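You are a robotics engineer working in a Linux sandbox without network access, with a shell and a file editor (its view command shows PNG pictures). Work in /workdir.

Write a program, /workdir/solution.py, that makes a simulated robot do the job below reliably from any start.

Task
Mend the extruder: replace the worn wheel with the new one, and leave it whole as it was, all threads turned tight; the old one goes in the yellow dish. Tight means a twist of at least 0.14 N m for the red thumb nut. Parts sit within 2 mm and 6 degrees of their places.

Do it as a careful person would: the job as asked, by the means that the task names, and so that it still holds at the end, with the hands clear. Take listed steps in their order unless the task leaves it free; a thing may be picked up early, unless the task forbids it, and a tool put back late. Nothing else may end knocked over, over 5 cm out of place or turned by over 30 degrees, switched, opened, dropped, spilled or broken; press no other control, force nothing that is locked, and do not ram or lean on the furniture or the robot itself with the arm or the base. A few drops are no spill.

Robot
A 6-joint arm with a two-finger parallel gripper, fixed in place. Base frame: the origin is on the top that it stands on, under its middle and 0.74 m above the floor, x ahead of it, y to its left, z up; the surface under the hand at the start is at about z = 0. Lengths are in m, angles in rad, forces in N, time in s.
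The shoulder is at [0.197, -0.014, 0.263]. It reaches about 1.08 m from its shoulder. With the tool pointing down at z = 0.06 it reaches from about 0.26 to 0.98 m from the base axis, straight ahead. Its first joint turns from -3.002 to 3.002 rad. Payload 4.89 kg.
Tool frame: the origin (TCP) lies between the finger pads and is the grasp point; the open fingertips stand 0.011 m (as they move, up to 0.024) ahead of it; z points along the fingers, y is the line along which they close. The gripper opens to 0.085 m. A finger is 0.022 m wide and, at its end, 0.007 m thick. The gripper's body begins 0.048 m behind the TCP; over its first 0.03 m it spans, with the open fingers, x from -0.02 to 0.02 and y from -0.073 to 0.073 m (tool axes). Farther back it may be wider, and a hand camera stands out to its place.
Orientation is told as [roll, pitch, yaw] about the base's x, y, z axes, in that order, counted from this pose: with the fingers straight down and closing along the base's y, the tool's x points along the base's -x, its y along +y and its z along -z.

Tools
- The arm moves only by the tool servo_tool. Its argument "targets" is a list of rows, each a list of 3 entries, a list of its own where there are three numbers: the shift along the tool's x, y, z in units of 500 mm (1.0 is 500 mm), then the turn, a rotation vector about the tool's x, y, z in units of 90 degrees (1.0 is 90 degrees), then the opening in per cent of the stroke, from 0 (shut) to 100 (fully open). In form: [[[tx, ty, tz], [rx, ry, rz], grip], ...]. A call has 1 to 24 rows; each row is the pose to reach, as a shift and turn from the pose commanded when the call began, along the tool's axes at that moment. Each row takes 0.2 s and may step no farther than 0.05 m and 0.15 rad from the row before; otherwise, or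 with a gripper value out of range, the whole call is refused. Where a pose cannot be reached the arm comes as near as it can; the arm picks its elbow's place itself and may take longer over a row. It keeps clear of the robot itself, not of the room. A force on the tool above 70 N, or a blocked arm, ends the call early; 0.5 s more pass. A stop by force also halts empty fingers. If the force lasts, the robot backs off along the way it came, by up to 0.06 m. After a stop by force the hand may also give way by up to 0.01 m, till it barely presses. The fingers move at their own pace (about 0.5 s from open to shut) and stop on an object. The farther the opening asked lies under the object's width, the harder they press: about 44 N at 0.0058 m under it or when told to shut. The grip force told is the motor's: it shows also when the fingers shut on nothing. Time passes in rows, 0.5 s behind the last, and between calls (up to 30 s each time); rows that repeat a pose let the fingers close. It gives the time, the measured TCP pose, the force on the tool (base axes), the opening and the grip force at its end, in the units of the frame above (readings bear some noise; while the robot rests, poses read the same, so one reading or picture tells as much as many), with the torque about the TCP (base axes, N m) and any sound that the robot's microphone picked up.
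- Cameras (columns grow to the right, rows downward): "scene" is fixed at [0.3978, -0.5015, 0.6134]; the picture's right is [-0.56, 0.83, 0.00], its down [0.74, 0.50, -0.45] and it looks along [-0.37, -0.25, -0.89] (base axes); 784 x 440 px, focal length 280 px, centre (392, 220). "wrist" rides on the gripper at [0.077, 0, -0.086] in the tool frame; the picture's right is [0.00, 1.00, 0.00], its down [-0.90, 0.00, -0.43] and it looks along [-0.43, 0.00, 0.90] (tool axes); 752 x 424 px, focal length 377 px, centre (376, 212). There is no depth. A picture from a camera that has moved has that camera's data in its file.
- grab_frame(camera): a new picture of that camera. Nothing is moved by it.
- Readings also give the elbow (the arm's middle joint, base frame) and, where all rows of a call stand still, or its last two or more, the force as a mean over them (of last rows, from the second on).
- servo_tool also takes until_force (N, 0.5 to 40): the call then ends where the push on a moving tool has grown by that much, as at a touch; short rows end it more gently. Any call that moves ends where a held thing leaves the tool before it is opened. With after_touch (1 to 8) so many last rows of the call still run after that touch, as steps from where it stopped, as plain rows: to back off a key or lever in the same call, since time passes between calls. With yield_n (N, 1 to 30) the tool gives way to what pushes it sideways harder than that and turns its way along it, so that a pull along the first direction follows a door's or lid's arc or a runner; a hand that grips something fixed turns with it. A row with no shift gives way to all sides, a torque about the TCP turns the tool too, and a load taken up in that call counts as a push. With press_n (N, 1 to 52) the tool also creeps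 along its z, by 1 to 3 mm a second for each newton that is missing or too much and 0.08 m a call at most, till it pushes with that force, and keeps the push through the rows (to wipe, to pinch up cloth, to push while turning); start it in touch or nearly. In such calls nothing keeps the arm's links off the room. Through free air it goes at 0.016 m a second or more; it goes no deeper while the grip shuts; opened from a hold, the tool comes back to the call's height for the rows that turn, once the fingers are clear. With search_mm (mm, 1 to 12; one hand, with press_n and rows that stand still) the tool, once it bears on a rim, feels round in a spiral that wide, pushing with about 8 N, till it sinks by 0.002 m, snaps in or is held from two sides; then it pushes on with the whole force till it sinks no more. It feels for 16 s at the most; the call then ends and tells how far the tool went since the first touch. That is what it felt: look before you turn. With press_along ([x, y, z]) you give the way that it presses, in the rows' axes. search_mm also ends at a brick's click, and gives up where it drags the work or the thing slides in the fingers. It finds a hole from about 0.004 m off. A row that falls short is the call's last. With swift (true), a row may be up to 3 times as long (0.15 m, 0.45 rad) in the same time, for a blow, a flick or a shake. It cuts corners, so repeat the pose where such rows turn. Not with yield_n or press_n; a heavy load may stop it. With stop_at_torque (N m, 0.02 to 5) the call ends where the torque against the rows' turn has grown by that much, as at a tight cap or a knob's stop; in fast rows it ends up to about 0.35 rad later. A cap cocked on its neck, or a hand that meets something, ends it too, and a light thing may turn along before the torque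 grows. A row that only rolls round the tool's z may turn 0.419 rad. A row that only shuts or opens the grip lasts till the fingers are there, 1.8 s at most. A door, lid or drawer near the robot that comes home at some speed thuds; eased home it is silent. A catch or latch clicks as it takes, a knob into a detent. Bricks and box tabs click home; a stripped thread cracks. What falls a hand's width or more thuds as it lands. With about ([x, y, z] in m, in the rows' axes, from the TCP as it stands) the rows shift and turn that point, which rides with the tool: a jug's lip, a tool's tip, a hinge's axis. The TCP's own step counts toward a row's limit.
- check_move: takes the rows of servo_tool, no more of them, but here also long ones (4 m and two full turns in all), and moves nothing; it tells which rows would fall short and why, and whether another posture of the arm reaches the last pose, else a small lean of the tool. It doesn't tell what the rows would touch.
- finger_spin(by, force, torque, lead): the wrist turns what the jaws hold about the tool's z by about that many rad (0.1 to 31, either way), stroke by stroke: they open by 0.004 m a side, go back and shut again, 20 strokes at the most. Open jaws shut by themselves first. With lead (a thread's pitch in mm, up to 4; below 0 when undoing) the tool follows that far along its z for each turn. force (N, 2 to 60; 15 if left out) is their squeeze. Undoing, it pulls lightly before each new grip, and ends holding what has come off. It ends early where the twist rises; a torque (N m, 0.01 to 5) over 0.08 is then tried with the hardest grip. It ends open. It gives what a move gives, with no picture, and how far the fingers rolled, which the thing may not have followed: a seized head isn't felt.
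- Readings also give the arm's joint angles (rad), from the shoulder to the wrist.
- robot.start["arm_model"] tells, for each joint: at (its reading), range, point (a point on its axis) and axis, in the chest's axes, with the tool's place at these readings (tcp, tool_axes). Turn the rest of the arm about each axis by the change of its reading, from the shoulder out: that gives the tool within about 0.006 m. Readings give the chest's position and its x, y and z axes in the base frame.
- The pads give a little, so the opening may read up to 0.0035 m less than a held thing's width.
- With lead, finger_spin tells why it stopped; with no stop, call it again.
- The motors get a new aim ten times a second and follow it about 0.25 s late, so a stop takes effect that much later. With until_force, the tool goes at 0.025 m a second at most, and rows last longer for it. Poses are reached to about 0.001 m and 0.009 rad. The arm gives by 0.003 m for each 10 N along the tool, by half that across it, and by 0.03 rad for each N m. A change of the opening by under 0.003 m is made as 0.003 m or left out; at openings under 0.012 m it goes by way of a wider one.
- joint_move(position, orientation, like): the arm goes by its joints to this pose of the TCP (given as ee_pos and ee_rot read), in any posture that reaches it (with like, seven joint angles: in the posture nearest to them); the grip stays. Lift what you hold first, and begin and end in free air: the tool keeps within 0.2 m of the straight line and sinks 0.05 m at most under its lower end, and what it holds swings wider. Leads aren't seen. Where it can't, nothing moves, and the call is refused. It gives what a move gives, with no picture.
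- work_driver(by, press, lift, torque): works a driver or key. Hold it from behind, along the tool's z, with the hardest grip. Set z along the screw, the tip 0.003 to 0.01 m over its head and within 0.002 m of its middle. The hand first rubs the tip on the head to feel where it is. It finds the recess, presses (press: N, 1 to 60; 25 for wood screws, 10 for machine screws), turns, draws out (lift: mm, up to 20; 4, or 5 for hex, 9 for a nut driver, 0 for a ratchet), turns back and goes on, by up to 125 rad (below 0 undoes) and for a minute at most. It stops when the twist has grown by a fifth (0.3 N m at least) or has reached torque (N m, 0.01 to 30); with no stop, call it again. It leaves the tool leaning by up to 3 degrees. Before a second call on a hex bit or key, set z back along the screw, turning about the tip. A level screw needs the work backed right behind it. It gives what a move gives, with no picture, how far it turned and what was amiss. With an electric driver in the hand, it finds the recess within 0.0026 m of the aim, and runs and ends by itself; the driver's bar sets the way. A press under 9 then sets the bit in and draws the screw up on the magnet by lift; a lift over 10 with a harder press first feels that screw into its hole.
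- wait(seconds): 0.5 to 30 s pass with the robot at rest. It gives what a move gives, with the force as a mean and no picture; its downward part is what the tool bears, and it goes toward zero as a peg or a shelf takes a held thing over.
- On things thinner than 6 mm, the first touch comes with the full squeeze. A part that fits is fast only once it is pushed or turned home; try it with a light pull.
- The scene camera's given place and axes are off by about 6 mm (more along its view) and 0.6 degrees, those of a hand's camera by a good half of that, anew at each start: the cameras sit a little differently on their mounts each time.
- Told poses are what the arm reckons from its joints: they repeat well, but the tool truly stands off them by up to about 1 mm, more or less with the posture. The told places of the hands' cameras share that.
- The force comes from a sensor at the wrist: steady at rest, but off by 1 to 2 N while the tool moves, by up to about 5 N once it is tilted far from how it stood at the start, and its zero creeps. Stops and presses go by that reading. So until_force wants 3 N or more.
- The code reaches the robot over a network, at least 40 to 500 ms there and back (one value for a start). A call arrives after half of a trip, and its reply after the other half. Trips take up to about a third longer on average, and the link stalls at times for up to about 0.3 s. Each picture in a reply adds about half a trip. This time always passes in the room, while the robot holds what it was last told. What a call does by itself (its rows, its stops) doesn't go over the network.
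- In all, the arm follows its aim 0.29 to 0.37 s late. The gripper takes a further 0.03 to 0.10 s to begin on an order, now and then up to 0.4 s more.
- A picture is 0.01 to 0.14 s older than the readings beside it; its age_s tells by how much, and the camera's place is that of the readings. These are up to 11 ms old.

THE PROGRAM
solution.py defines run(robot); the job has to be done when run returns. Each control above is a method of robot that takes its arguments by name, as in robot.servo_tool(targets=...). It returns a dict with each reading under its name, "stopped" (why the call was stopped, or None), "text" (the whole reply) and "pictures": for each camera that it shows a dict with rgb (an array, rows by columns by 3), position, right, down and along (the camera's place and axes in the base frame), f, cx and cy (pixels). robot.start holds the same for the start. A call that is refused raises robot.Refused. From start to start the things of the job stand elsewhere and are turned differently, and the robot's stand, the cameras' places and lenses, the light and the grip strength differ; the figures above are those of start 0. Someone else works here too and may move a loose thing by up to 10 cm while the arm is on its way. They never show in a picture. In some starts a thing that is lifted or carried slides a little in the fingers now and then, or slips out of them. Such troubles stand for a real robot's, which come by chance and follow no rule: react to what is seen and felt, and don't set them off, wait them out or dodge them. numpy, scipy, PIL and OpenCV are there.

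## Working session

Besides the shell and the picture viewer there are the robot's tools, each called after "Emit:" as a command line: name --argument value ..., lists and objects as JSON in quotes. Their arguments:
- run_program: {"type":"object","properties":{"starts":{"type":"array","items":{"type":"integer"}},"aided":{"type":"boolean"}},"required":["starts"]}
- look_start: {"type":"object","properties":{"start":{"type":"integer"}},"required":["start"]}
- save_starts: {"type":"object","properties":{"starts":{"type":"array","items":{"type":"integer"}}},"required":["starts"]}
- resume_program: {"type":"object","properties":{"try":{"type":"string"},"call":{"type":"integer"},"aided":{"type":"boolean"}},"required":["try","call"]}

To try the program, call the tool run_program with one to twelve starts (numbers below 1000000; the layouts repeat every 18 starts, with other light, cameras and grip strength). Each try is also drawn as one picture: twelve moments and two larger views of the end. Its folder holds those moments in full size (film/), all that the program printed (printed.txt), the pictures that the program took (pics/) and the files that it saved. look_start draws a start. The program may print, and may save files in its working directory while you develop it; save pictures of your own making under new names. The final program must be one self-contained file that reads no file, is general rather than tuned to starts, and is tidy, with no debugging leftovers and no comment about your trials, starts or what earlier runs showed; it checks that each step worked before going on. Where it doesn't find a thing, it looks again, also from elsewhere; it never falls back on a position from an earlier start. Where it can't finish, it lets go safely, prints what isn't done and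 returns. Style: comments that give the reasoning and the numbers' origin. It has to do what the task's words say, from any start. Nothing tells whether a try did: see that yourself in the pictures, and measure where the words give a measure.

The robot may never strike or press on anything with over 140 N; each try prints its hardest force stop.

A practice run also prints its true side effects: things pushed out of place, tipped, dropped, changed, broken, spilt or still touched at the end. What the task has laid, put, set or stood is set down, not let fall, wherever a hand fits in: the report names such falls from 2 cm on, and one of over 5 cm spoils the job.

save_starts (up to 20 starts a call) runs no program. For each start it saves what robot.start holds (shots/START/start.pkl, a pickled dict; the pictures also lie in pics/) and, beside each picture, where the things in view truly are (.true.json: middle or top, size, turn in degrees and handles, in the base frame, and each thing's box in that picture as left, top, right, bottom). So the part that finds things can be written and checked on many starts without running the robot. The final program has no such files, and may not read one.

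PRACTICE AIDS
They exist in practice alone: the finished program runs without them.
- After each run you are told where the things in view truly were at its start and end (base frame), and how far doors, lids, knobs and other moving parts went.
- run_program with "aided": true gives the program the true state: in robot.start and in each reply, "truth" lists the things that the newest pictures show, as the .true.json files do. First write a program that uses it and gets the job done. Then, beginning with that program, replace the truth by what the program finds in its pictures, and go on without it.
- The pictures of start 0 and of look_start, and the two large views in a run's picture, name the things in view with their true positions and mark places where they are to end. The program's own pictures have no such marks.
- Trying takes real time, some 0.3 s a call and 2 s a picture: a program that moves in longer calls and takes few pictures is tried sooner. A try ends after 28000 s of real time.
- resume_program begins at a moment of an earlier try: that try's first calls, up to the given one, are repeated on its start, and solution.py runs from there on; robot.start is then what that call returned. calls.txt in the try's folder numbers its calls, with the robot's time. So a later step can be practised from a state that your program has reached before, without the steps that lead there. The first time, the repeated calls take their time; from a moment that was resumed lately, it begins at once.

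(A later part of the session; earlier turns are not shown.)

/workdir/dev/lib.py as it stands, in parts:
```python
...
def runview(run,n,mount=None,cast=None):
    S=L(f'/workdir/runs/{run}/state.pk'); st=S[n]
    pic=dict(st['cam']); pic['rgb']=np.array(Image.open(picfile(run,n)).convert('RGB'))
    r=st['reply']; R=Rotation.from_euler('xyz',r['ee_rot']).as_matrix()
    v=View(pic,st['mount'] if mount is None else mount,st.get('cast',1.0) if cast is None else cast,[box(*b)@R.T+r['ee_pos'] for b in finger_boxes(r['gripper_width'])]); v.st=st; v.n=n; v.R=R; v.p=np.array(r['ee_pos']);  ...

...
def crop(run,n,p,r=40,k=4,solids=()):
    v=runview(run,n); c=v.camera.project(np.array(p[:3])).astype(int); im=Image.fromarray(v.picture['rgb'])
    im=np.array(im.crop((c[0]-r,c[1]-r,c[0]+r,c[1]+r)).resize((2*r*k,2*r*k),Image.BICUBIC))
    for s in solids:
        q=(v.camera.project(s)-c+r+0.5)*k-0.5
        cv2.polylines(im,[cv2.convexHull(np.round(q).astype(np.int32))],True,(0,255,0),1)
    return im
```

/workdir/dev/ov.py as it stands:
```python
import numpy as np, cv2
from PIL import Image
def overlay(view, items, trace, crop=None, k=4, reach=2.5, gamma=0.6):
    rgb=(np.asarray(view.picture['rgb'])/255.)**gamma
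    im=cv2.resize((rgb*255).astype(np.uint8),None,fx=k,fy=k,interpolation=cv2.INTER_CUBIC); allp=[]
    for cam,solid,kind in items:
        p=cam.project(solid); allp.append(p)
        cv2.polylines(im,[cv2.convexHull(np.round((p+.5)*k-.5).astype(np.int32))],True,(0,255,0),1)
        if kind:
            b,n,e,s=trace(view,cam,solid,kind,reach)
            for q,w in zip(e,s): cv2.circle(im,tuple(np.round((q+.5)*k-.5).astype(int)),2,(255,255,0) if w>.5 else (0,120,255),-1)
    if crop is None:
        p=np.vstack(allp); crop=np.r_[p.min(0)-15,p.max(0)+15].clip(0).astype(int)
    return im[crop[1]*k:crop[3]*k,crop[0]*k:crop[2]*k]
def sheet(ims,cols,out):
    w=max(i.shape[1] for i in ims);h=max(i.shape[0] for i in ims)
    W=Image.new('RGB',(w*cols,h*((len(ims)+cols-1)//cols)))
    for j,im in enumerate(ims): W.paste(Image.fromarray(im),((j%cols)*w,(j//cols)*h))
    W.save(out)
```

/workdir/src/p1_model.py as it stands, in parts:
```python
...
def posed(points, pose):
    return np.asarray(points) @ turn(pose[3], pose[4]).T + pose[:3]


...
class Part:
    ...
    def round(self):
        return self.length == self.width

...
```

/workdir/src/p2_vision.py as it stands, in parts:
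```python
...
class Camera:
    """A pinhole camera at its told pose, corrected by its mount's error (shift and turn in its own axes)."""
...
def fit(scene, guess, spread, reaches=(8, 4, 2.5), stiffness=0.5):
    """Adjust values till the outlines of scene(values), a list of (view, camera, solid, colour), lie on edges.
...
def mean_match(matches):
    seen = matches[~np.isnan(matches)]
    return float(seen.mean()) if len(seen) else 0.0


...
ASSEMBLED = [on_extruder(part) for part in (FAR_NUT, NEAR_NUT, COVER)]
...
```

Emit:
run_program --starts '[3,36,38,40,41,42,43,44,46,47,49,50]' --aided true

```text
start 3: the program ran to its end; ended at 1231 s after 280 calls; force stops 0; side effects: none; picture: runs/026_start3/film.png
truly, at the start (base frame, m): new wheel middle [0.502, 0.188, 0.017], turned 73.0 degrees; extruder cover middle [0.453, 0.099, 0.087], turned 45.0 degrees; red thumb nut middle [0.426, 0.072, 0.098], turned 45.0 degrees; red thumb nut middle [0.479, 0.126, 0.098], turned 45.0 degrees; feed scrap top [0.365, 0.151, 0.013], turned -44.0 degrees; extruder middle [0.453, 0.099, 0.056], turned 45.0 degrees; repair jig plate middle [0.442, 0.11, 0.01], turned 45.0 degrees
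truly, at the end (base frame, m): extruder cover middle [0.453, 0.099, 0.087], turned 46.0 degrees; red thumb nut middle [0.426, 0.072, 0.098], turned 62.0 degrees; red thumb nut middle [0.479, 0.127, 0.098], turned 4.0 degrees; worn wheel middle [0.365, 0.152, 0.021], turned 45.0 degrees; feed scrap top [0.365, 0.151, 0.013], turned -44.0 degrees; extruder leaflet middle [0.313, 0.364, 0.133], turned 54.0 degrees
Setback: a part slipped out of the fingers.
Done: the new wheel is in, the cover is on, both nuts are tight and the worn wheel is in the dish.

start 36: the program ran to its end; ended at 2579 s after 1041 calls; force stops 0; side effects: none; picture: runs/026_start36/film.png
truly, at the start (base frame, m): new wheel middle [0.33, -0.337, 0.017], turned -132.0 degrees; extruder cover middle [0.25, -0.49, 0.087], turned -90.0 degrees; red thumb nut middle [0.25, -0.452, 0.098], turned -90.0 degrees; red thumb nut middle [0.25, -0.528, 0.098], turned -90.0 degrees; feed scrap top [0.275, -0.64, 0.013], turned -90.0 degrees; extruder leaflet middle [0.535, -0.438, 0.133], turned -96.0 degrees; extruder middle [0.25, -0.49, 0.056], turned -90.0 degrees; repair jig plate middle [0.265, -0.49, 0.01], turned -90.0 degrees; yellow dish middle [0.275, -0.64, 0.02], turned -90.0 degrees
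truly, at the end (base frame, m): extruder cover middle [0.25, -0.491, 0.087], turned 90.0 degrees; red thumb nut middle [0.25, -0.452, 0.098], turned -117.0 degrees; red thumb nut middle [0.25, -0.528, 0.098], turned -51.0 degrees; worn wheel middle [0.275, -0.641, 0.021], turned -88.0 degrees; feed scrap top [0.275, -0.64, 0.013], turned -90.0 degrees; extruder leaflet middle [0.535, -0.438, 0.133], turned -96.0 degrees
Setback: the extruder was not found.
Setback: the extruder was not found.
Setback: the extruder was not found.
Setback: a part slipped out of the fingers.
Setback: a part slipped out of the fingers.
Setback: there is no room for the cover.
Setback: a part slipped out of the fingers.
Setback: there is no room for the cover.
Setback: there is no room for the cover.
Setback: a part slipped out of the fingers.
Done: the new wheel is in, the cover is on, both nuts are tight and the worn wheel is in the dish.

start 38: the program ran to its end; ended at 1228 s after 269 calls; force stops 0; side effects: none; picture: runs/026_start38/film.png
truly, at the start (base frame, m): new wheel middle [0.464, 0.163, 0.017], turned -125.0 degrees; extruder cover middle [0.523, 0.099, 0.087], turned 45.0 degrees; red thumb nut middle [0.496, 0.072, 0.098], turned 45.0 degrees; red thumb nut middle [0.55, 0.126, 0.098], turned 45.0 degrees; feed scrap top [0.612, 0.223, 0.013], turned 45.0 degrees; yellow dish middle [0.612, 0.223, 0.02], turned 45.0 degrees; extruder middle [0.523, 0.099, 0.056], turned 45.0 degrees; extruder leaflet middle [0.317, 0.287, 0.133], turned 45.0 degrees; repair jig plate middle [0.513, 0.11, 0.01], turned 45.0 degrees
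truly, at the end (base frame, m): extruder cover middle [0.523, 0.099, 0.087], turned 45.0 degrees; red thumb nut middle [0.496, 0.072, 0.098], turned 19.0 degrees; worn wheel middle [0.611, 0.222, 0.021], turned 45.0 degrees; feed scrap top [0.612, 0.223, 0.013], turned 45.0 degrees; extruder leaflet middle [0.332, 0.295, 0.133], turned 45.0 degrees
Done: the new wheel is in, the cover is on, both nuts are tight and the worn wheel is in the dish.

start 40: the program ran to its end; ended at 1129 s after 257 calls; force stops 0; side effects: none; picture: runs/026_start40/film.png
truly, at the start (base frame, m): new wheel middle [0.301, -0.333, 0.017], turned 151.0 degrees; extruder cover middle [0.25, -0.49, 0.087], turned -90.0 degrees; red thumb nut middle [0.25, -0.452, 0.098], turned -90.0 degrees; red thumb nut middle [0.25, -0.528, 0.098], turned -90.0 degrees; feed scrap top [0.275, -0.64, 0.013], turned -90.0 degrees; extruder leaflet middle [0.537, -0.454, 0.133], turned -86.0 degrees; extruder middle [0.25, -0.49, 0.056], turned -90.0 degrees; repair jig plate middle [0.265, -0.49, 0.01], turned -90.0 degrees
truly, at the end (base frame, m): extruder cover middle [0.25, -0.489, 0.087], turned -91.0 degrees; red thumb nut middle [0.251, -0.452, 0.098], turned -115.0 degrees; red thumb nut middle [0.249, -0.528, 0.098], turned -117.0 degrees; worn wheel middle [0.276, -0.641, 0.021], turned -90.0 degrees; feed scrap top [0.275, -0.64, 0.013], turned -90.0 degrees; extruder leaflet middle [0.537, -0.454, 0.133], turned -86.0 degrees
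Done: the new wheel is in, the cover is on, both nuts are tight and the worn wheel is in the dish.

start 41: the program ran to its end; ended at 1130 s after 258 calls; force stops 0; side effects: none; picture: runs/026_start41/film.png
truly, at the start (base frame, m): new wheel middle [0.261, -0.21, 0.017], turned -12.0 degrees; extruder cover middle [0.39, -0.3, 0.087], turned 0.0 degrees; red thumb nut middle [0.352, -0.3, 0.098], turned 0.0 degrees; red thumb nut middle [0.428, -0.3, 0.098], turned 0.0 degrees; feed scrap top [0.338, -0.197, 0.013], turned 161.0 degrees; extruder middle [0.39, -0.3, 0.056], turned 0.0 degrees; repair jig plate middle [0.39, -0.285, 0.01], turned 0.0 degrees; extruder leaflet middle [0.372, -0.012, 0.133], turned 6.0 degrees; yellow dish middle [0.338, -0.197, 0.02], turned 161.0 degrees
truly, at the end (base frame, m): extruder cover middle [0.39, -0.301, 0.087], turned -1.0 degrees; red thumb nut middle [0.352, -0.3, 0.098], turned 108.0 degrees; red thumb nut middle [0.428, -0.301, 0.098], turned -32.0 degrees; worn wheel middle [0.338, -0.197, 0.021], turned 0.0 degrees; feed scrap top [0.338, -0.197, 0.013], turned 161.0 degrees; extruder leaflet middle [0.38, -0.038, 0.133], turned 9.0 degrees
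Done: the new wheel is in, the cover is on, both nuts are tight and the worn wheel is in the dish.

start 42: the program ran to its end; ended at 1136 s after 262 calls; force stops 0; side effects: none; picture: runs/026_start42/film.png
truly, at the start (base frame, m): new wheel middle [0.318, -0.317, 0.017], turned 94.0 degrees; extruder cover middle [0.25, -0.49, 0.087], turned -90.0 degrees; red thumb nut middle [0.25, -0.452, 0.098], turned -90.0 degrees; red thumb nut middle [0.25, -0.528, 0.098], turned -90.0 degrees; feed scrap top [0.304, -0.607, 0.013], turned 96.0 degrees; extruder middle [0.25, -0.49, 0.056], turned -90.0 degrees; repair jig plate middle [0.265, -0.49, 0.01], turned -90.0 degrees; yellow dish middle [0.304, -0.607, 0.02], turned 96.0 degrees
truly, at the end (base frame, m): extruder cover middle [0.25, -0.491, 0.087], turned -91.0 degrees; red thumb nut middle [0.251, -0.452, 0.098], turned -120.0 degrees; red thumb nut middle [0.249, -0.528, 0.098], turned -121.0 degrees; worn wheel middle [0.304, -0.607, 0.021], turned -88.0 degrees; feed scrap top [0.304, -0.607, 0.013], turned 96.0 degrees; extruder leaflet middle [0.532, -0.495, 0.133], turned -81.0 degrees
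Done: the new wheel is in, the cover is on, both nuts are tight and the worn wheel is in the dish.

start 43: the program ran to its end; ended at 1223 s after 336 calls; force stops 0; side effects: none; picture: runs/026_start43/film.png
truly, at the start (base frame, m): new wheel middle [0.324, -0.367, 0.017], turned 92.0 degrees; extruder cover middle [0.25, -0.49, 0.087], turned -90.0 degrees; red thumb nut middle [0.25, -0.452, 0.098], turned -90.0 degrees; red thumb nut middle [0.25, -0.528, 0.098], turned -90.0 degrees; feed scrap top [0.283, -0.609, 0.013], turned -5.0 degrees
truly, at the end (base frame, m): extruder cover middle [0.251, -0.49, 0.087], turned -91.0 degrees; red thumb nut middle [0.251, -0.452, 0.098], turned -136.0 degrees; red thumb nut middle [0.25, -0.528, 0.098], turned -124.0 degrees; worn wheel middle [0.283, -0.61, 0.021], turned -91.0 degrees; feed scrap top [0.283, -0.609, 0.013], turned -5.0 degrees; extruder leaflet middle [0.539, -0.554, 0.133], turned -94.0 degrees
Setback: a part slipped out of the fingers.
Setback: a part slipped out of the fingers.
Setback: a part slipped out of the fingers.
Done: the new wheel is in, the cover is on, both nuts are tight and the worn wheel is in the dish.

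start 44: the program ran to its end; ended at 1344 s after 318 calls; force stops 0; side effects: none; picture: runs/026_start44/film.png
truly, at the start (base frame, m): new wheel middle [0.545, 0.233, 0.017], turned -13.0 degrees; extruder cover middle [0.559, 0.134, 0.087], turned 45.0 degrees; red thumb nut middle [0.532, 0.107, 0.098], turned 45.0 degrees; red thumb nut middle [0.585, 0.161, 0.098], turned 45.0 degrees; feed scrap top [0.647, 0.258, 0.013], turned 45.0 degrees; extruder leaflet middle [0.421, 0.389, 0.133], turned 48.0 degrees; extruder middle [0.559, 0.134, 0.056], turned 45.0 degrees; repair jig plate middle [0.548, 0.145, 0.01], turned 45.0 degrees; yellow dish middle [0.647, 0.258, 0.02], turned 45.0 degrees
truly, at the end (base frame, m): extruder cover middle [0.559, 0.135, 0.087], turned 44.0 degrees; red thumb nut middle [0.531, 0.108, 0.098], turned 23.0 degrees; red thumb nut middle [0.586, 0.161, 0.098], turned 24.0 degrees; worn wheel middle [0.648, 0.258, 0.021], turned 45.0 degrees; feed scrap top [0.647, 0.258, 0.013], turned 45.0 degrees; extruder leaflet middle [0.421, 0.389, 0.133], turned 48.0 degrees
Setback: the cover slipped out of the fingers.
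Setback: a part slipped out of the fingers.
Setback: the fingers missed the near thumb nut.
Done: the new wheel is in, the cover is on, both nuts are tight and the worn wheel is in the dish.

start 46: the program ran to its end; ended at 1174 s after 268 calls; force stops 0; side effects: none; picture: runs/026_start46/film.png
truly, at the start (base frame, m): new wheel middle [0.52, 0.209, 0.017], turned -135.0 degrees; extruder cover middle [0.523, 0.099, 0.087], turned 45.0 degrees; red thumb nut middle [0.496, 0.072, 0.098], turned 45.0 degrees; red thumb nut middle [0.55, 0.126, 0.098], turned 45.0 degrees; feed scrap top [0.612, 0.223, 0.013], turned 45.0 degrees; yellow dish middle [0.612, 0.223, 0.02], turned 45.0 degrees; extruder middle [0.523, 0.099, 0.056], turned 45.0 degrees; extruder leaflet middle [0.308, 0.27, 0.133], turned 50.0 degrees; repair jig plate middle [0.513, 0.11, 0.01], turned 45.0 degrees
truly, at the end (base frame, m): extruder cover middle [0.523, 0.099, 0.087], turned 45.0 degrees; red thumb nut middle [0.497, 0.072, 0.098], turned 18.0 degrees; red thumb nut middle [0.55, 0.126, 0.098], turned 22.0 degrees; worn wheel middle [0.611, 0.222, 0.021], turned 44.0 degrees; feed scrap top [0.612, 0.223, 0.013], turned 45.0 degrees; extruder leaflet middle [0.336, 0.281, 0.133], turned 51.0 degrees
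Done: the new wheel is in, the cover is on, both nuts are tight and the worn wheel is in the dish.

start 47: the program ran to its end; ended at 1139 s after 259 calls; force stops 0; side effects: none; picture: runs/026_start47/film.png
truly, at the start (base frame, m): new wheel middle [0.4, 0.141, 0.017], turned 160.0 degrees; extruder cover middle [0.559, 0.134, 0.087], turned 45.0 degrees; red thumb nut middle [0.532, 0.108, 0.098], turned 45.0 degrees; red thumb nut middle [0.585, 0.161, 0.098], turned 45.0 degrees; worn wheel middle [0.559, 0.134, 0.073], turned 45.0 degrees; feed scrap top [0.647, 0.258, 0.013], turned 45.0 degrees; extruder leaflet middle [0.414, 0.38, 0.133], turned 42.0 degrees; yellow dish middle [0.647, 0.258, 0.02], turned 45.0 degrees; extruder middle [0.559, 0.134, 0.056], turned 45.0 degrees; repair jig plate middle [0.548, 0.145, 0.01], turned 45.0 degrees
truly, at the end (base frame, m): extruder cover middle [0.56, 0.134, 0.087], turned 44.0 degrees; worn wheel middle [0.648, 0.258, 0.021], turned 45.0 degrees; feed scrap top [0.647, 0.258, 0.013], turned 45.0 degrees; extruder leaflet middle [0.414, 0.38, 0.133], turned 42.0 degrees
Done: the new wheel is in, the cover is on, both nuts are tight and the worn wheel is in the dish.

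start 49: the program ran to its end; ended at 1186 s after 269 calls; force stops 0; side effects: none; picture: runs/026_start49/film.png
truly, at the start (base frame, m): new wheel middle [0.432, 0.114, 0.017], turned -84.0 degrees; extruder cover middle [0.559, 0.134, 0.087], turned 45.0 degrees; red thumb nut middle [0.532, 0.108, 0.098], turned 45.0 degrees; red thumb nut middle [0.585, 0.161, 0.098], turned 45.0 degrees; feed scrap top [0.647, 0.258, 0.013], turned 45.0 degrees; extruder leaflet middle [0.42, 0.367, 0.133], turned 48.0 degrees; extruder middle [0.559, 0.134, 0.056], turned 45.0 degrees; repair jig plate middle [0.548, 0.145, 0.01], turned 45.0 degrees; yellow dish middle [0.647, 0.258, 0.02], turned 45.0 degrees
truly, at the end (base frame, m): extruder cover middle [0.558, 0.134, 0.087], turned 44.0 degrees; red thumb nut middle [0.531, 0.108, 0.098], turned 41.0 degrees; red thumb nut middle [0.586, 0.161, 0.098], turned 28.0 degrees; worn wheel middle [0.647, 0.258, 0.021], turned 46.0 degrees; feed scrap top [0.647, 0.258, 0.013], turned 45.0 degrees; extruder leaflet middle [0.42, 0.367, 0.133], turned 48.0 degrees
Done: the new wheel is in, the cover is on, both nuts are tight and the worn wheel is in the dish.

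start 50: the program ran to its end; ended at 1320 s after 484 calls; force stops 0; side effects: none; picture: runs/026_start50/film.png
truly, at the start (base frame, m): new wheel middle [0.347, 0.141, 0.017], turned -1.0 degrees; extruder cover middle [0.523, 0.17, 0.087], turned 45.0 degrees; red thumb nut middle [0.496, 0.143, 0.098], turned 45.0 degrees; red thumb nut middle [0.55, 0.197, 0.098], turned 45.0 degrees; feed scrap top [0.612, 0.293, 0.013], turned 45.0 degrees; extruder leaflet middle [0.377, 0.438, 0.133], turned 49.0 degrees
truly, at the end (base frame, m): new wheel middle [0.524, 0.169, 0.073], turned -46.0 degrees; extruder cover middle [0.574, 0.163, 0.058], turned 12.0 degrees; red thumb nut middle [0.396, 0.156, 0.016], turned 45.0 degrees; red thumb nut middle [0.644, 0.205, 0.016], turned -47.0 degrees; worn wheel middle [0.612, 0.293, 0.021], turned 44.0 degrees; feed scrap top [0.612, 0.293, 0.013], turned 45.0 degrees; extruder leaflet middle [0.377, 0.438, 0.133], turned 49.0 degrees; extruder middle [0.523, 0.169, 0.056], turned 45.0 degrees; yellow dish middle [0.612, 0.293, 0.02], turned 45.0 degrees; repair jig plate middle [0.513, 0.18, 0.01], turned 45.0 degrees
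Setback: a part slipped out of the fingers.
Setback: the cover was not found.
Setback: the cover was not found.
Setback: the cover was not found.
Setback: the cover was not found.
Setback: the cover was not found.
Setback: the cover was not found.
Setback: the cover was not found.
Not done: fit the cover; screw on the near nut; screw on the far nut; try the near nut again, now that the cover has settled; see that the worn wheel is still in the dish.
```

```bash
cd /workdir; for r in 3 36 43 44 50; do echo == $r; python3 - $r <<'E'
import sys,re
L=open(f'/workdir/runs/026_start{sys.argv[1]}/log.txt').read().split('\n')
step=''
for i,l in enumerate(L):
    if l.startswith('> ') and 'empty' not in l: step=l[2:]
    if l.startswith('<!') and ('slipped' in l or 'missed' in l):
        mv=[x for x in L[max(i-12,0):i] if '#' in x and 'servo' in x][-2:]
        key={'cov':'r cover','nut':'umb nut','new':'w wheel','scr':'n wheel'}[next(k for k in('cov','nut','new','scr') if k in step)]
        lk=next(x for x in L[i:] if ' look' in x)
        print(i,step,'|',' -> '.join(re.search(r't [\d.]+ \(([^)]*)\)',x)[1] for x in mv),re.search(r'row \d+',mv[-1]) and re.search(r'row \d+',mv[-1])[0],'|',[t.strip()[-42:] for t in lk.split(';') if key in t])
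E
done
```

```text
== 3
167 take_off cover | 0.4512, 0.0985, 0.1061 -> 0.4510, 0.0987, 0.1463 row 4 | ['r cover [0.452, 0.099, 0.088] y45.0 t0']
== 36
982 take_off far thumb nut | 0.2509, -0.5275, 0.1468 -> 0.3300, -0.3903, 0.1471 row 23 | ['umb nut [0.25, -0.452, 0.098] y-89.0 t0', 'umb nut [0.331, -0.388, 0.016] y-37.0 t0']
1119 take_off cover | 0.2707, -0.2605, 0.1463 -> 0.2707, -0.2603, 0.0635 row 5 | ['r cover [0.271, -0.261, 0.014] y2.0 t0']
1274 take_off cover | 0.2103, -0.3702, 0.1463 -> 0.2107, -0.3698, 0.0632 row 5 | ['r cover [0.211, -0.374, 0.014] y-5.0 t0']
== 43
131 take_off near thumb nut | 0.3006, -0.3107, 0.1463 -> 0.3002, -0.3098, 0.0659 row 5 | ['umb nut [0.3, -0.311, 0.016] y-126.0 t0', 'umb nut [0.241, -0.331, 0.016] y-90.0 t0']
242 take_off cover | 0.2500, -0.4892, 0.1066 -> 0.2502, -0.4893, 0.1468 row 4 | ['r cover [0.25, -0.49, 0.088] y-90.0 t0']
399 put_on new wheel | 0.3275, -0.3611, 0.0358 -> 0.3277, -0.3613, 0.0939 row 6 | ['ok w wheel [0.324, -0.367, 0.017] y82.0 t0']
== 44
169 take_off cover | 0.5574, 0.1341, 0.1064 -> 0.5576, 0.1342, 0.1463 None | ['r cover [0.558, 0.134, 0.088] y45.0 t0']
336 put_on new wheel | 0.5468, 0.2394, 0.0355 -> 0.5460, 0.2392, 0.0839 row 5 | ['ok w wheel [0.544, 0.232, 0.017] y-14.0 t0']
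535 put_on near thumb nut | 0.4303, 0.1210, 0.0351 -> 0.4303, 0.1210, 0.0350 None | ['umb nut [0.475, 0.082, 0.016] y39.0 t0', 'umb nut [0.679, 0.169, 0.016] y-46.0 t0']
== 50
382 put_on cover | 0.7148, 0.2899, 0.1470 -> 0.5243, 0.1686, 0.1466 row 10 | ['r cover [0.574, 0.163, 0.058] y12.0 t60']Traceback (most recent call last):
  File "<stdin>", line 8, in <module>
StopIteration
```

```bash
cd /workdir && cat > /tmp/a.py <<'E'
exec(open('/workdir/dev/lib.py').read())
R='026_start50'; S=L(f'runs/{R}/state.pk')
import re
Ls=open(f'runs/{R}/log.txt').read().split('\n'); i=next(i for i,l in enumerate(Ls) if l.startswith('<!'))
ns=[int(re.search(r'#(\d+)',l)[1]) for l in Ls[i:] if ' look' in l][:6]; print(ns)
sheet([crop(R,n,[.56,.165,.06],150 if k<4 else 75,1 if k<4 else 2) for k,n in enumerate(ns)],3,'pics/n1.png')
E
python3 /tmp/a.py
```

```text
[178, 180, 182, 185, 187, 190]
```

View /workdir/pics/n1.png

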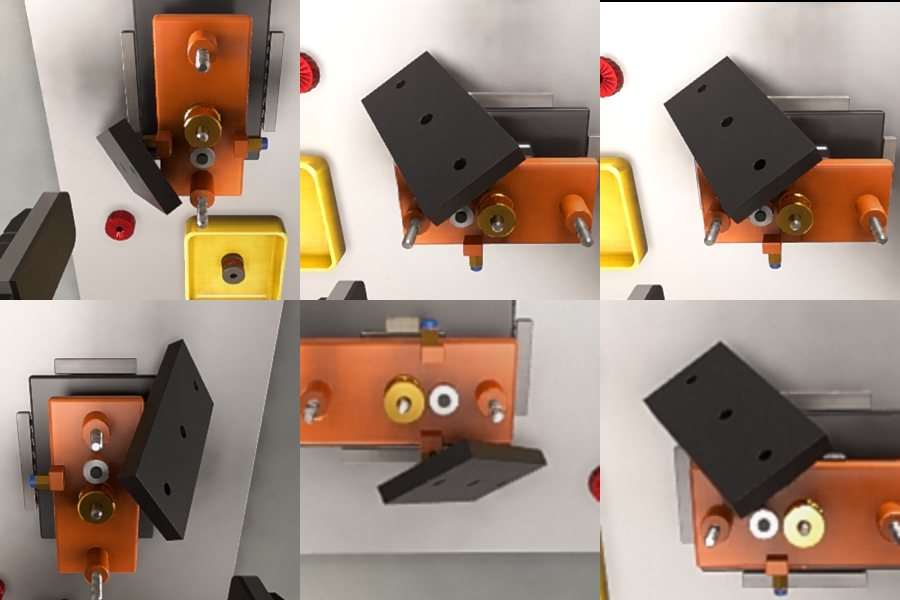

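```bash
cd /workdir && f=runs/026_start36/log.txt; grep -n "^<!\|< free_spot\|^> [tps]" $f | cut -c1-80 | tr '\n' ';' | sed 's/ 0.0000\]/]/g; s/Setback//g'; echo; sed -n 1,60p $f | grep -v "servo" | sed 's/ look.*/ look/' | cut -c1-150 | head -40; grep "fit red\|fit dark\|< fit_mount" $f | head -70 | grep fit_mount | tr '\n' ' '
```

```text
1:> survey;199:<! survey ('the extruder was not found');200:> survey;426:<! survey ('the extruder was not found');427:> survey;673:<! survey ('the extruder was not found');674:> survey;951:> take_off far thumb nut;956: < free_spot [0.3303 -0.3905 0.0160 -1.5772];983:<! take_off ('a part slipped out of the fingers');985:> take_off far thumb nut;989: < free_spot [0.2406 -0.3299 0.0160 -1.5740];1034: < free_spot [0.2406 -0.3299 0.0160 -1.5633];1046:> take_off near thumb nut;1050: < free_spot [0.3303 -0.3905 0.0160 -1.5633];1088:> take_off cover;1092: < free_spot [0.2711 -0.2601 0.0140 0.0107];1120:<! take_off ('a part slipped out of the fingers');1123:> take_off cover;1127: < free_spot [0.2081 -0.7297 0.0140 -1.5727];1188:<! take_off ('there is no room for the cover');1193:< free_spot [0.2104 -0.3697 0.0140 -0.0037];1194:> put_down [0.2104 -0.3697 0.0140 -0.0037];1205:> take_off cover;1209: < free_spot [0.2711 -0.2601 0.0140 -0.0037];1270: < free_spot [0.2104 -0.3697 0.0140 -0.0038];1275:<! take_off ('a part slipped out of the fingers');1278:> take_off cover;1282: < free_spot [0.2711 -0.2601 0.0140 -0.0038];1344:<! take_off ('there is no room for the cover');1349:<! free_spot ('there is no room for the cover');1354:< free_spot [0.2104 -0.3697 0.0140 -0.0056];1355:> put_down [0.2104 -0.3697 0.0140 -0.0056];1357:<! put_down ('a part slipped out of the fingers');1359:> take_off cover;1363: < free_spot [0.3011 -0.2603 0.0140 -0.0056];1434: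 < free_spot [0.2104 -0.3697 0.0140 -0.0050];1446:> scrap;1511:> put_on new wheel;1580:> put_on cover;1662:> put_on near thumb nut;1730:> put_on far thumb nut;1808:> put_on near thumb nut;1860:> stand_clear;
> survey
 > find_extruder
  LEAFLET (0.5350, -0.4380, 0.1330)
  #2 look
  #3 look
  #5 look
    fit dark [0.4466 -0.5691 0.0095 -1.6748 0.0000] m 0.4895
    fit dark [0.4700 -0.5008 0.0095 -2.2442 0.0000] m 0.3179
  #7 look
    fit dark [0.5076 -0.4224 0.0095 -1.9367 0.0000] m 0.3415
    fit dark [0.4630 -0.4931 0.0095 -2.1299 0.0000] m 0.3012
    fit dark [0.4322 -0.5661 0.0095 -1.6794 0.0000] m 0.3497
    fit dark [0.2550 -0.4813 0.0095 -1.5561 0.0000] m 0.6445
  #10 look
    fit dark [0.2439 -0.4990 0.0095 -1.5697 0.0000] m 0.7959
  #13 look
  #15 look
  #17 look
  > fit_mount (V-1, V-1, V-1) (14, 7, 4, 2.5000)
  < fit_mount 0.3162
    extruder [0.2439 -0.4990 0.0095 -1.5697 0.0000] [0.0000 0.0000 0.0000 0.0000 0.0000 0.0000] [1.0299 1.0123 0.9578] None
  #20 look
  #22 look
  #24 look
  > fit_mount (V-1, V-1, V-1) (14, 7, 4, 2.5000)
  < fit_mount 0.0247
    extruder [0.4466 -0.5691 0.0095 -1.6748 0.0000] [0.0000 0.0000 0.0000 0.0000 0.0000 0.0000] [1.0019 1.0293 0.9678] None
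  #27 look
    fit dark [0.4665 -0.5480 0.0095 -1.6785 0.0000] m 0.5047
  #29 look
    fit dark [0.4908 -0.4233 0.0095 -1.8636 0.0000] m 0.1473
  #32 look
    fit dark [0.2488 -0.5009 0.0095 -1.5706 0.0000] m 0.8355
    fit dark [0.4668 -0.5568 0.0095 -1.7036 0.0000] m 0.3080
  #35 look
  #37 look
  #39 look
  > fit_mount (V-1, V-1, V-1) (14, 7, 4, 2.5000)
  < fit_mount 0.3162   < fit_mount 0.0247   < fit_mount 0.3165   < fit_mount 0.0238   < fit_mount 0.3005   < fit_mount 0.0704   < fit_mount 0.3044   < fit_mount 0.0000   < fit_mount 0.1035   < fit_mount 0.2874   < fit_mount 0.0881   < fit_mount 0.0260   < fit_mount 0.3218   < fit_mount 0.0000   < fit_mount 0.0938   < fit_mount 0.3166   < fit_mount 0.1237 
```

```bash
cd /workdir && grep -A1 "< fit_mount" runs/026_start36/log.txt | tail -5 | cut -c1-160; for s in 3 38 40 41 42 43 44 46 47 49 50; do grep  "< fit_mount" runs/026_start$s/log.txt | awk '{printf "%.2f ",$3}'; echo -n "| "; done; cat > /tmp/a.py <<'E'
exec(open('/workdir/dev/lib.py').read())
R='026_start36'; S=L(f'runs/{R}/state.pk'); last=S[max(S)]
print(last['mount'])
vs=[runview(R,n,np.zeros(6),last['cast']) for n in (13,15,17)]
def go(vs,pose,reaches):
    def scene(values):
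        return [(view, camera, posed(solid, values), colour) for view in vs for camera in [Camera(view.picture, values[5:])] for solid, colour in ASSEMBLED]
    v,m=fit(scene,np.r_[pose,np.zeros(6)],[0.005,0.005,0,0.05,0]+[0.003,0.003,0.005]+[0.006]*3,reaches,stiffness=2)
    print(np.round(v,4),np.round(m,2)); return v
p=np.array([0.2439,-0.4990,0.0095,-1.5697,0])
v=go(vs,p,(14,7,4,2.5)); go(vs,p,(14,14,7,7,4,2.5)); go(vs,np.array([.25,-.49,.0095,-1.5708,0]),(14,7,4,2.5))
ims=[]
for n in (13,15,17):
    w=runview(R,n,v[5:]); ims.append(overlay(w,[(w.camera,posed(s,v),c) for s,c in ASSEMBLED],trace,k=2))
sheet(ims,3,'pics/n1.png')
E
python3 /tmp/a.py
```

```text
  < fit_mount 0.5942
    extruder [0.2493 -0.4900 0.0095 -1.5705 0.0000] [-0.0044 -0.0047 -0.0031 -0.0044 0.0054 -0.0012] [1.0006 0.9823 0.9299] None
--
 < fit_mount 0.6456
   extruder [0.2496 -0.4899 0.0095 -1.5772 0.0000] [-0.0040 -0.0043 -0.0033 -0.0052 0.0075 -0.0055] [1.0006 0.9823 0.9299] None
0.72 0.76 | 0.67 0.76 | 0.67 0.75 | 0.66 0.71 | 0.66 0.73 | 0.58 0.65 | 0.77 0.76 | 0.70 0.71 | 0.74 0.76 | 0.75 0.74 | 0.78 0.81 | [-0.00398173 -0.00425643 -0.00328142 -0.00522534  0.00750435 -0.005547  ]
[ 0.2431 -0.4962  0.0095 -1.5691  0.     -0.     -0.0003 -0.0007 -0.0003  0.0007  0.0008] [0.83 0.94 0.88 0.15 0.2  0.43 0.   0.   0.15]
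[ 0.2494 -0.4901  0.0095 -1.5693  0.     -0.0042 -0.0048 -0.0034 -0.0042  0.0054  0.002 ] [0.83 0.94 0.88 0.93 0.   0.21 0.61 0.79 0.86]
[ 0.2494 -0.4901  0.0095 -1.5698  0.     -0.0042 -0.0048 -0.0035 -0.0041  0.0054  0.0018] [0.83 0.94 0.87 0.93 0.   0.21 0.61 0.75 0.86]
```

View /workdir/pics/n1.png

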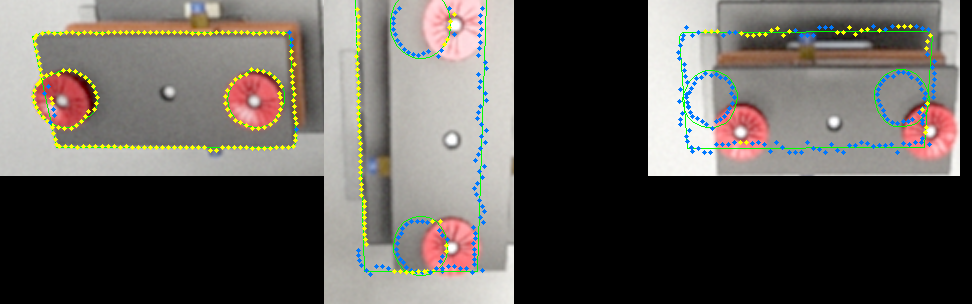

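```bash
cd /workdir && sed -n 1088,1662p runs/026_start36/log.txt | grep "> grasp cover\|> put_down .* 0.0140\|< find (\[.* 0.01[34]\|check would" | sed 's/ 0.0000\]/]/g; s/  */ /g' | cut -c1-90; cat > /tmp/a.py <<'E'
exec(open('/workdir/dev/lib.py').read())
rng=np.random.default_rng(1)
def go(vs,val,stages):
    for solids,reaches in stages:
        def scene(values):
            return [(view, camera, posed(solid, values), colour) for view in vs for camera in [Camera(view.picture, values[5:])] for solid, colour in solids]
        val,m=fit(scene,val,[0.005,0.005,0,0.05,0]+[0.003,0.003,0.005]+[0.006]*3,reaches,stiffness=2)
    return val,min(mean_match(c) for c in m.reshape(len(vs),-1).T)
A=[(ASSEMBLED,(14,7,4,2.5))]; B=[(ASSEMBLED[:2],(30,20,10)),(ASSEMBLED,(7,4,2.5))]; C=[(ASSEMBLED[:2],(30,20)),(ASSEMBLED,(14,7,4,2.5))]
for s in (3,36,38,40,41,42,43,44,46,47,49,50):
    R=f'026_start{s}'; S=L(f'runs/{R}/state.pk'); ns=sorted(S); first=next(n for n in ns if S[n]['facing']); st=S[first]
    wide=[n for n in ns if n<first and abs(S[n]['reply']['ee_pos'][2]-0.31)<0.02][-3:]
    vs=[runview(R,n,np.zeros(6),st['cast']) for n in wide]; out=[]
    for k in range(4):
        a=rng.uniform(0,7); b=rng.uniform(0,7)
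        val=np.r_[st['extruder']+[.012*np.cos(a),.012*np.sin(a),0,rng.normal()*.02,0],st['mount']+[.008*np.cos(b),.008*np.sin(b),0,-.008*np.sin(b),.008*np.cos(b),0]]
        out.append([go(vs,val,X)[1] for X in (A,B,C)])
    print(s,np.round(st['mount']*1000).astype(int),np.round(np.array(out).T,2).tolist())
E
python3 /tmp/a.py
```

```text
 > grasp cover [0.2492 -0.4891 0.0872 -1.5735 0.0012] -1.5735 0.0000 0.0000
 > put_down [0.2711 -0.2601 0.0140 0.0107]
 < find ([0.2703 -0.2608 0.0134 0.0225], (V766, V768))
 > grasp cover [0.2703 -0.2608 0.0140 0.0225] 0.0225 0.0000 0.0000
> put_down [0.2104 -0.3697 0.0140 -0.0037]
 < find ([0.2104 -0.3698 0.0134 -0.0092], (V795, V797))
 > grasp cover [0.2104 -0.3698 0.0140 -0.0092] -0.0092 0.0000 0.0000
 > put_down [0.2104 -0.3697 0.0140 -0.0038]
 < find ([0.2107 -0.3740 0.0134 -0.0975], (V819, V821))
 > grasp cover [0.2107 -0.3740 0.0140 -0.0975] -0.0975 0.0000 0.0000
> put_down [0.2104 -0.3697 0.0140 -0.0056]
 < find ([0.2011 -0.3528 0.0132 1.4818], (V849, V851))
 > grasp cover [0.2011 -0.3528 0.0140 1.4818] 4.6234 0.0000 0.0000
 > put_down [0.2104 -0.3697 0.0140 -0.0050]
 < find ([0.2094 -0.3695 0.0131 -0.0164], (V929, V931))
 > grasp cover [0.2094 -0.3695 0.0140 -0.0164] -0.0164 0.0000 0.0000
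3 [ 3 -1  1 -4  1 -3] [[0.27, 0.74, 0.75, 0.3], [0.71, 0.74, 0.73, 0.73], [0.71, 0.73, 0.74, 0.72]]
36 [-4 -4 -3 -5  8 -6] [[0.23, 0.3, 0.28, 0.27], [0.59, 0.58, 0.58, 0.59], [0.59, 0.59, 0.58, 0.59]]
38 [ 1  2 -3  2 -2  0] [[0.02, 0.25, 0.19, 0.3], [0.67, 0.68, 0.67, 0.67], [0.67, 0.68, 0.67, 0.67]]
40 [1 1 7 1 1 8] [[0.67, 0.3, 0.24, 0.25], [0.68, 0.66, 0.66, 0.66], [0.68, 0.67, 0.67, 0.66]]
41 [-1  1  8  2 -1 -3] [[0.66, 0.35, 0.66, 0.24], [0.67, 0.66, 0.65, 0.66], [0.67, 0.66, 0.66, 0.66]]
42 [-4 -1 -6  0 -1 -5] [[0.3, 0.23, 0.27, 0.24], [0.66, 0.65, 0.65, 0.66], [0.66, 0.65, 0.66, 0.65]]
43 [-3  2 -2 -7 -5  1] [[0.25, 0.31, 0.32, 0.28], [0.57, 0.58, 0.57, 0.57], [0.58, 0.57, 0.57, 0.58]]
44 [-3  4  0 -1  5 -2] [[0.31, 0.23, 0.24, 0.23], [0.78, 0.77, 0.77, 0.77], [0.78, 0.77, 0.77, 0.77]]
46 [-1  1 -5  1 -2  1] [[0.67, 0.67, 0.19, 0.69], [0.69, 0.68, 0.71, 0.7], [0.69, 0.69, 0.71, 0.7]]
47 [-3 -1  0 -7 10  1] [[0.27, 0.3, 0.24, 0.74], [0.71, 0.74, 0.73, 0.74], [0.71, 0.73, 0.73, 0.74]]
49 [ 1  3  7 -1 -8  3] [[0.29, 0.26, 0.26, 0.26], [0.75, 0.73, 0.73, 0.74], [0.75, 0.74, 0.73, 0.74]]
50 [-1 -2 -4 -5 -3 -4] [[0.25, 0.24, 0.23, 0.77], [0.78, 0.78, 0.8, 0.77], [0.77, 0.77, 0.78, 0.75]]
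```

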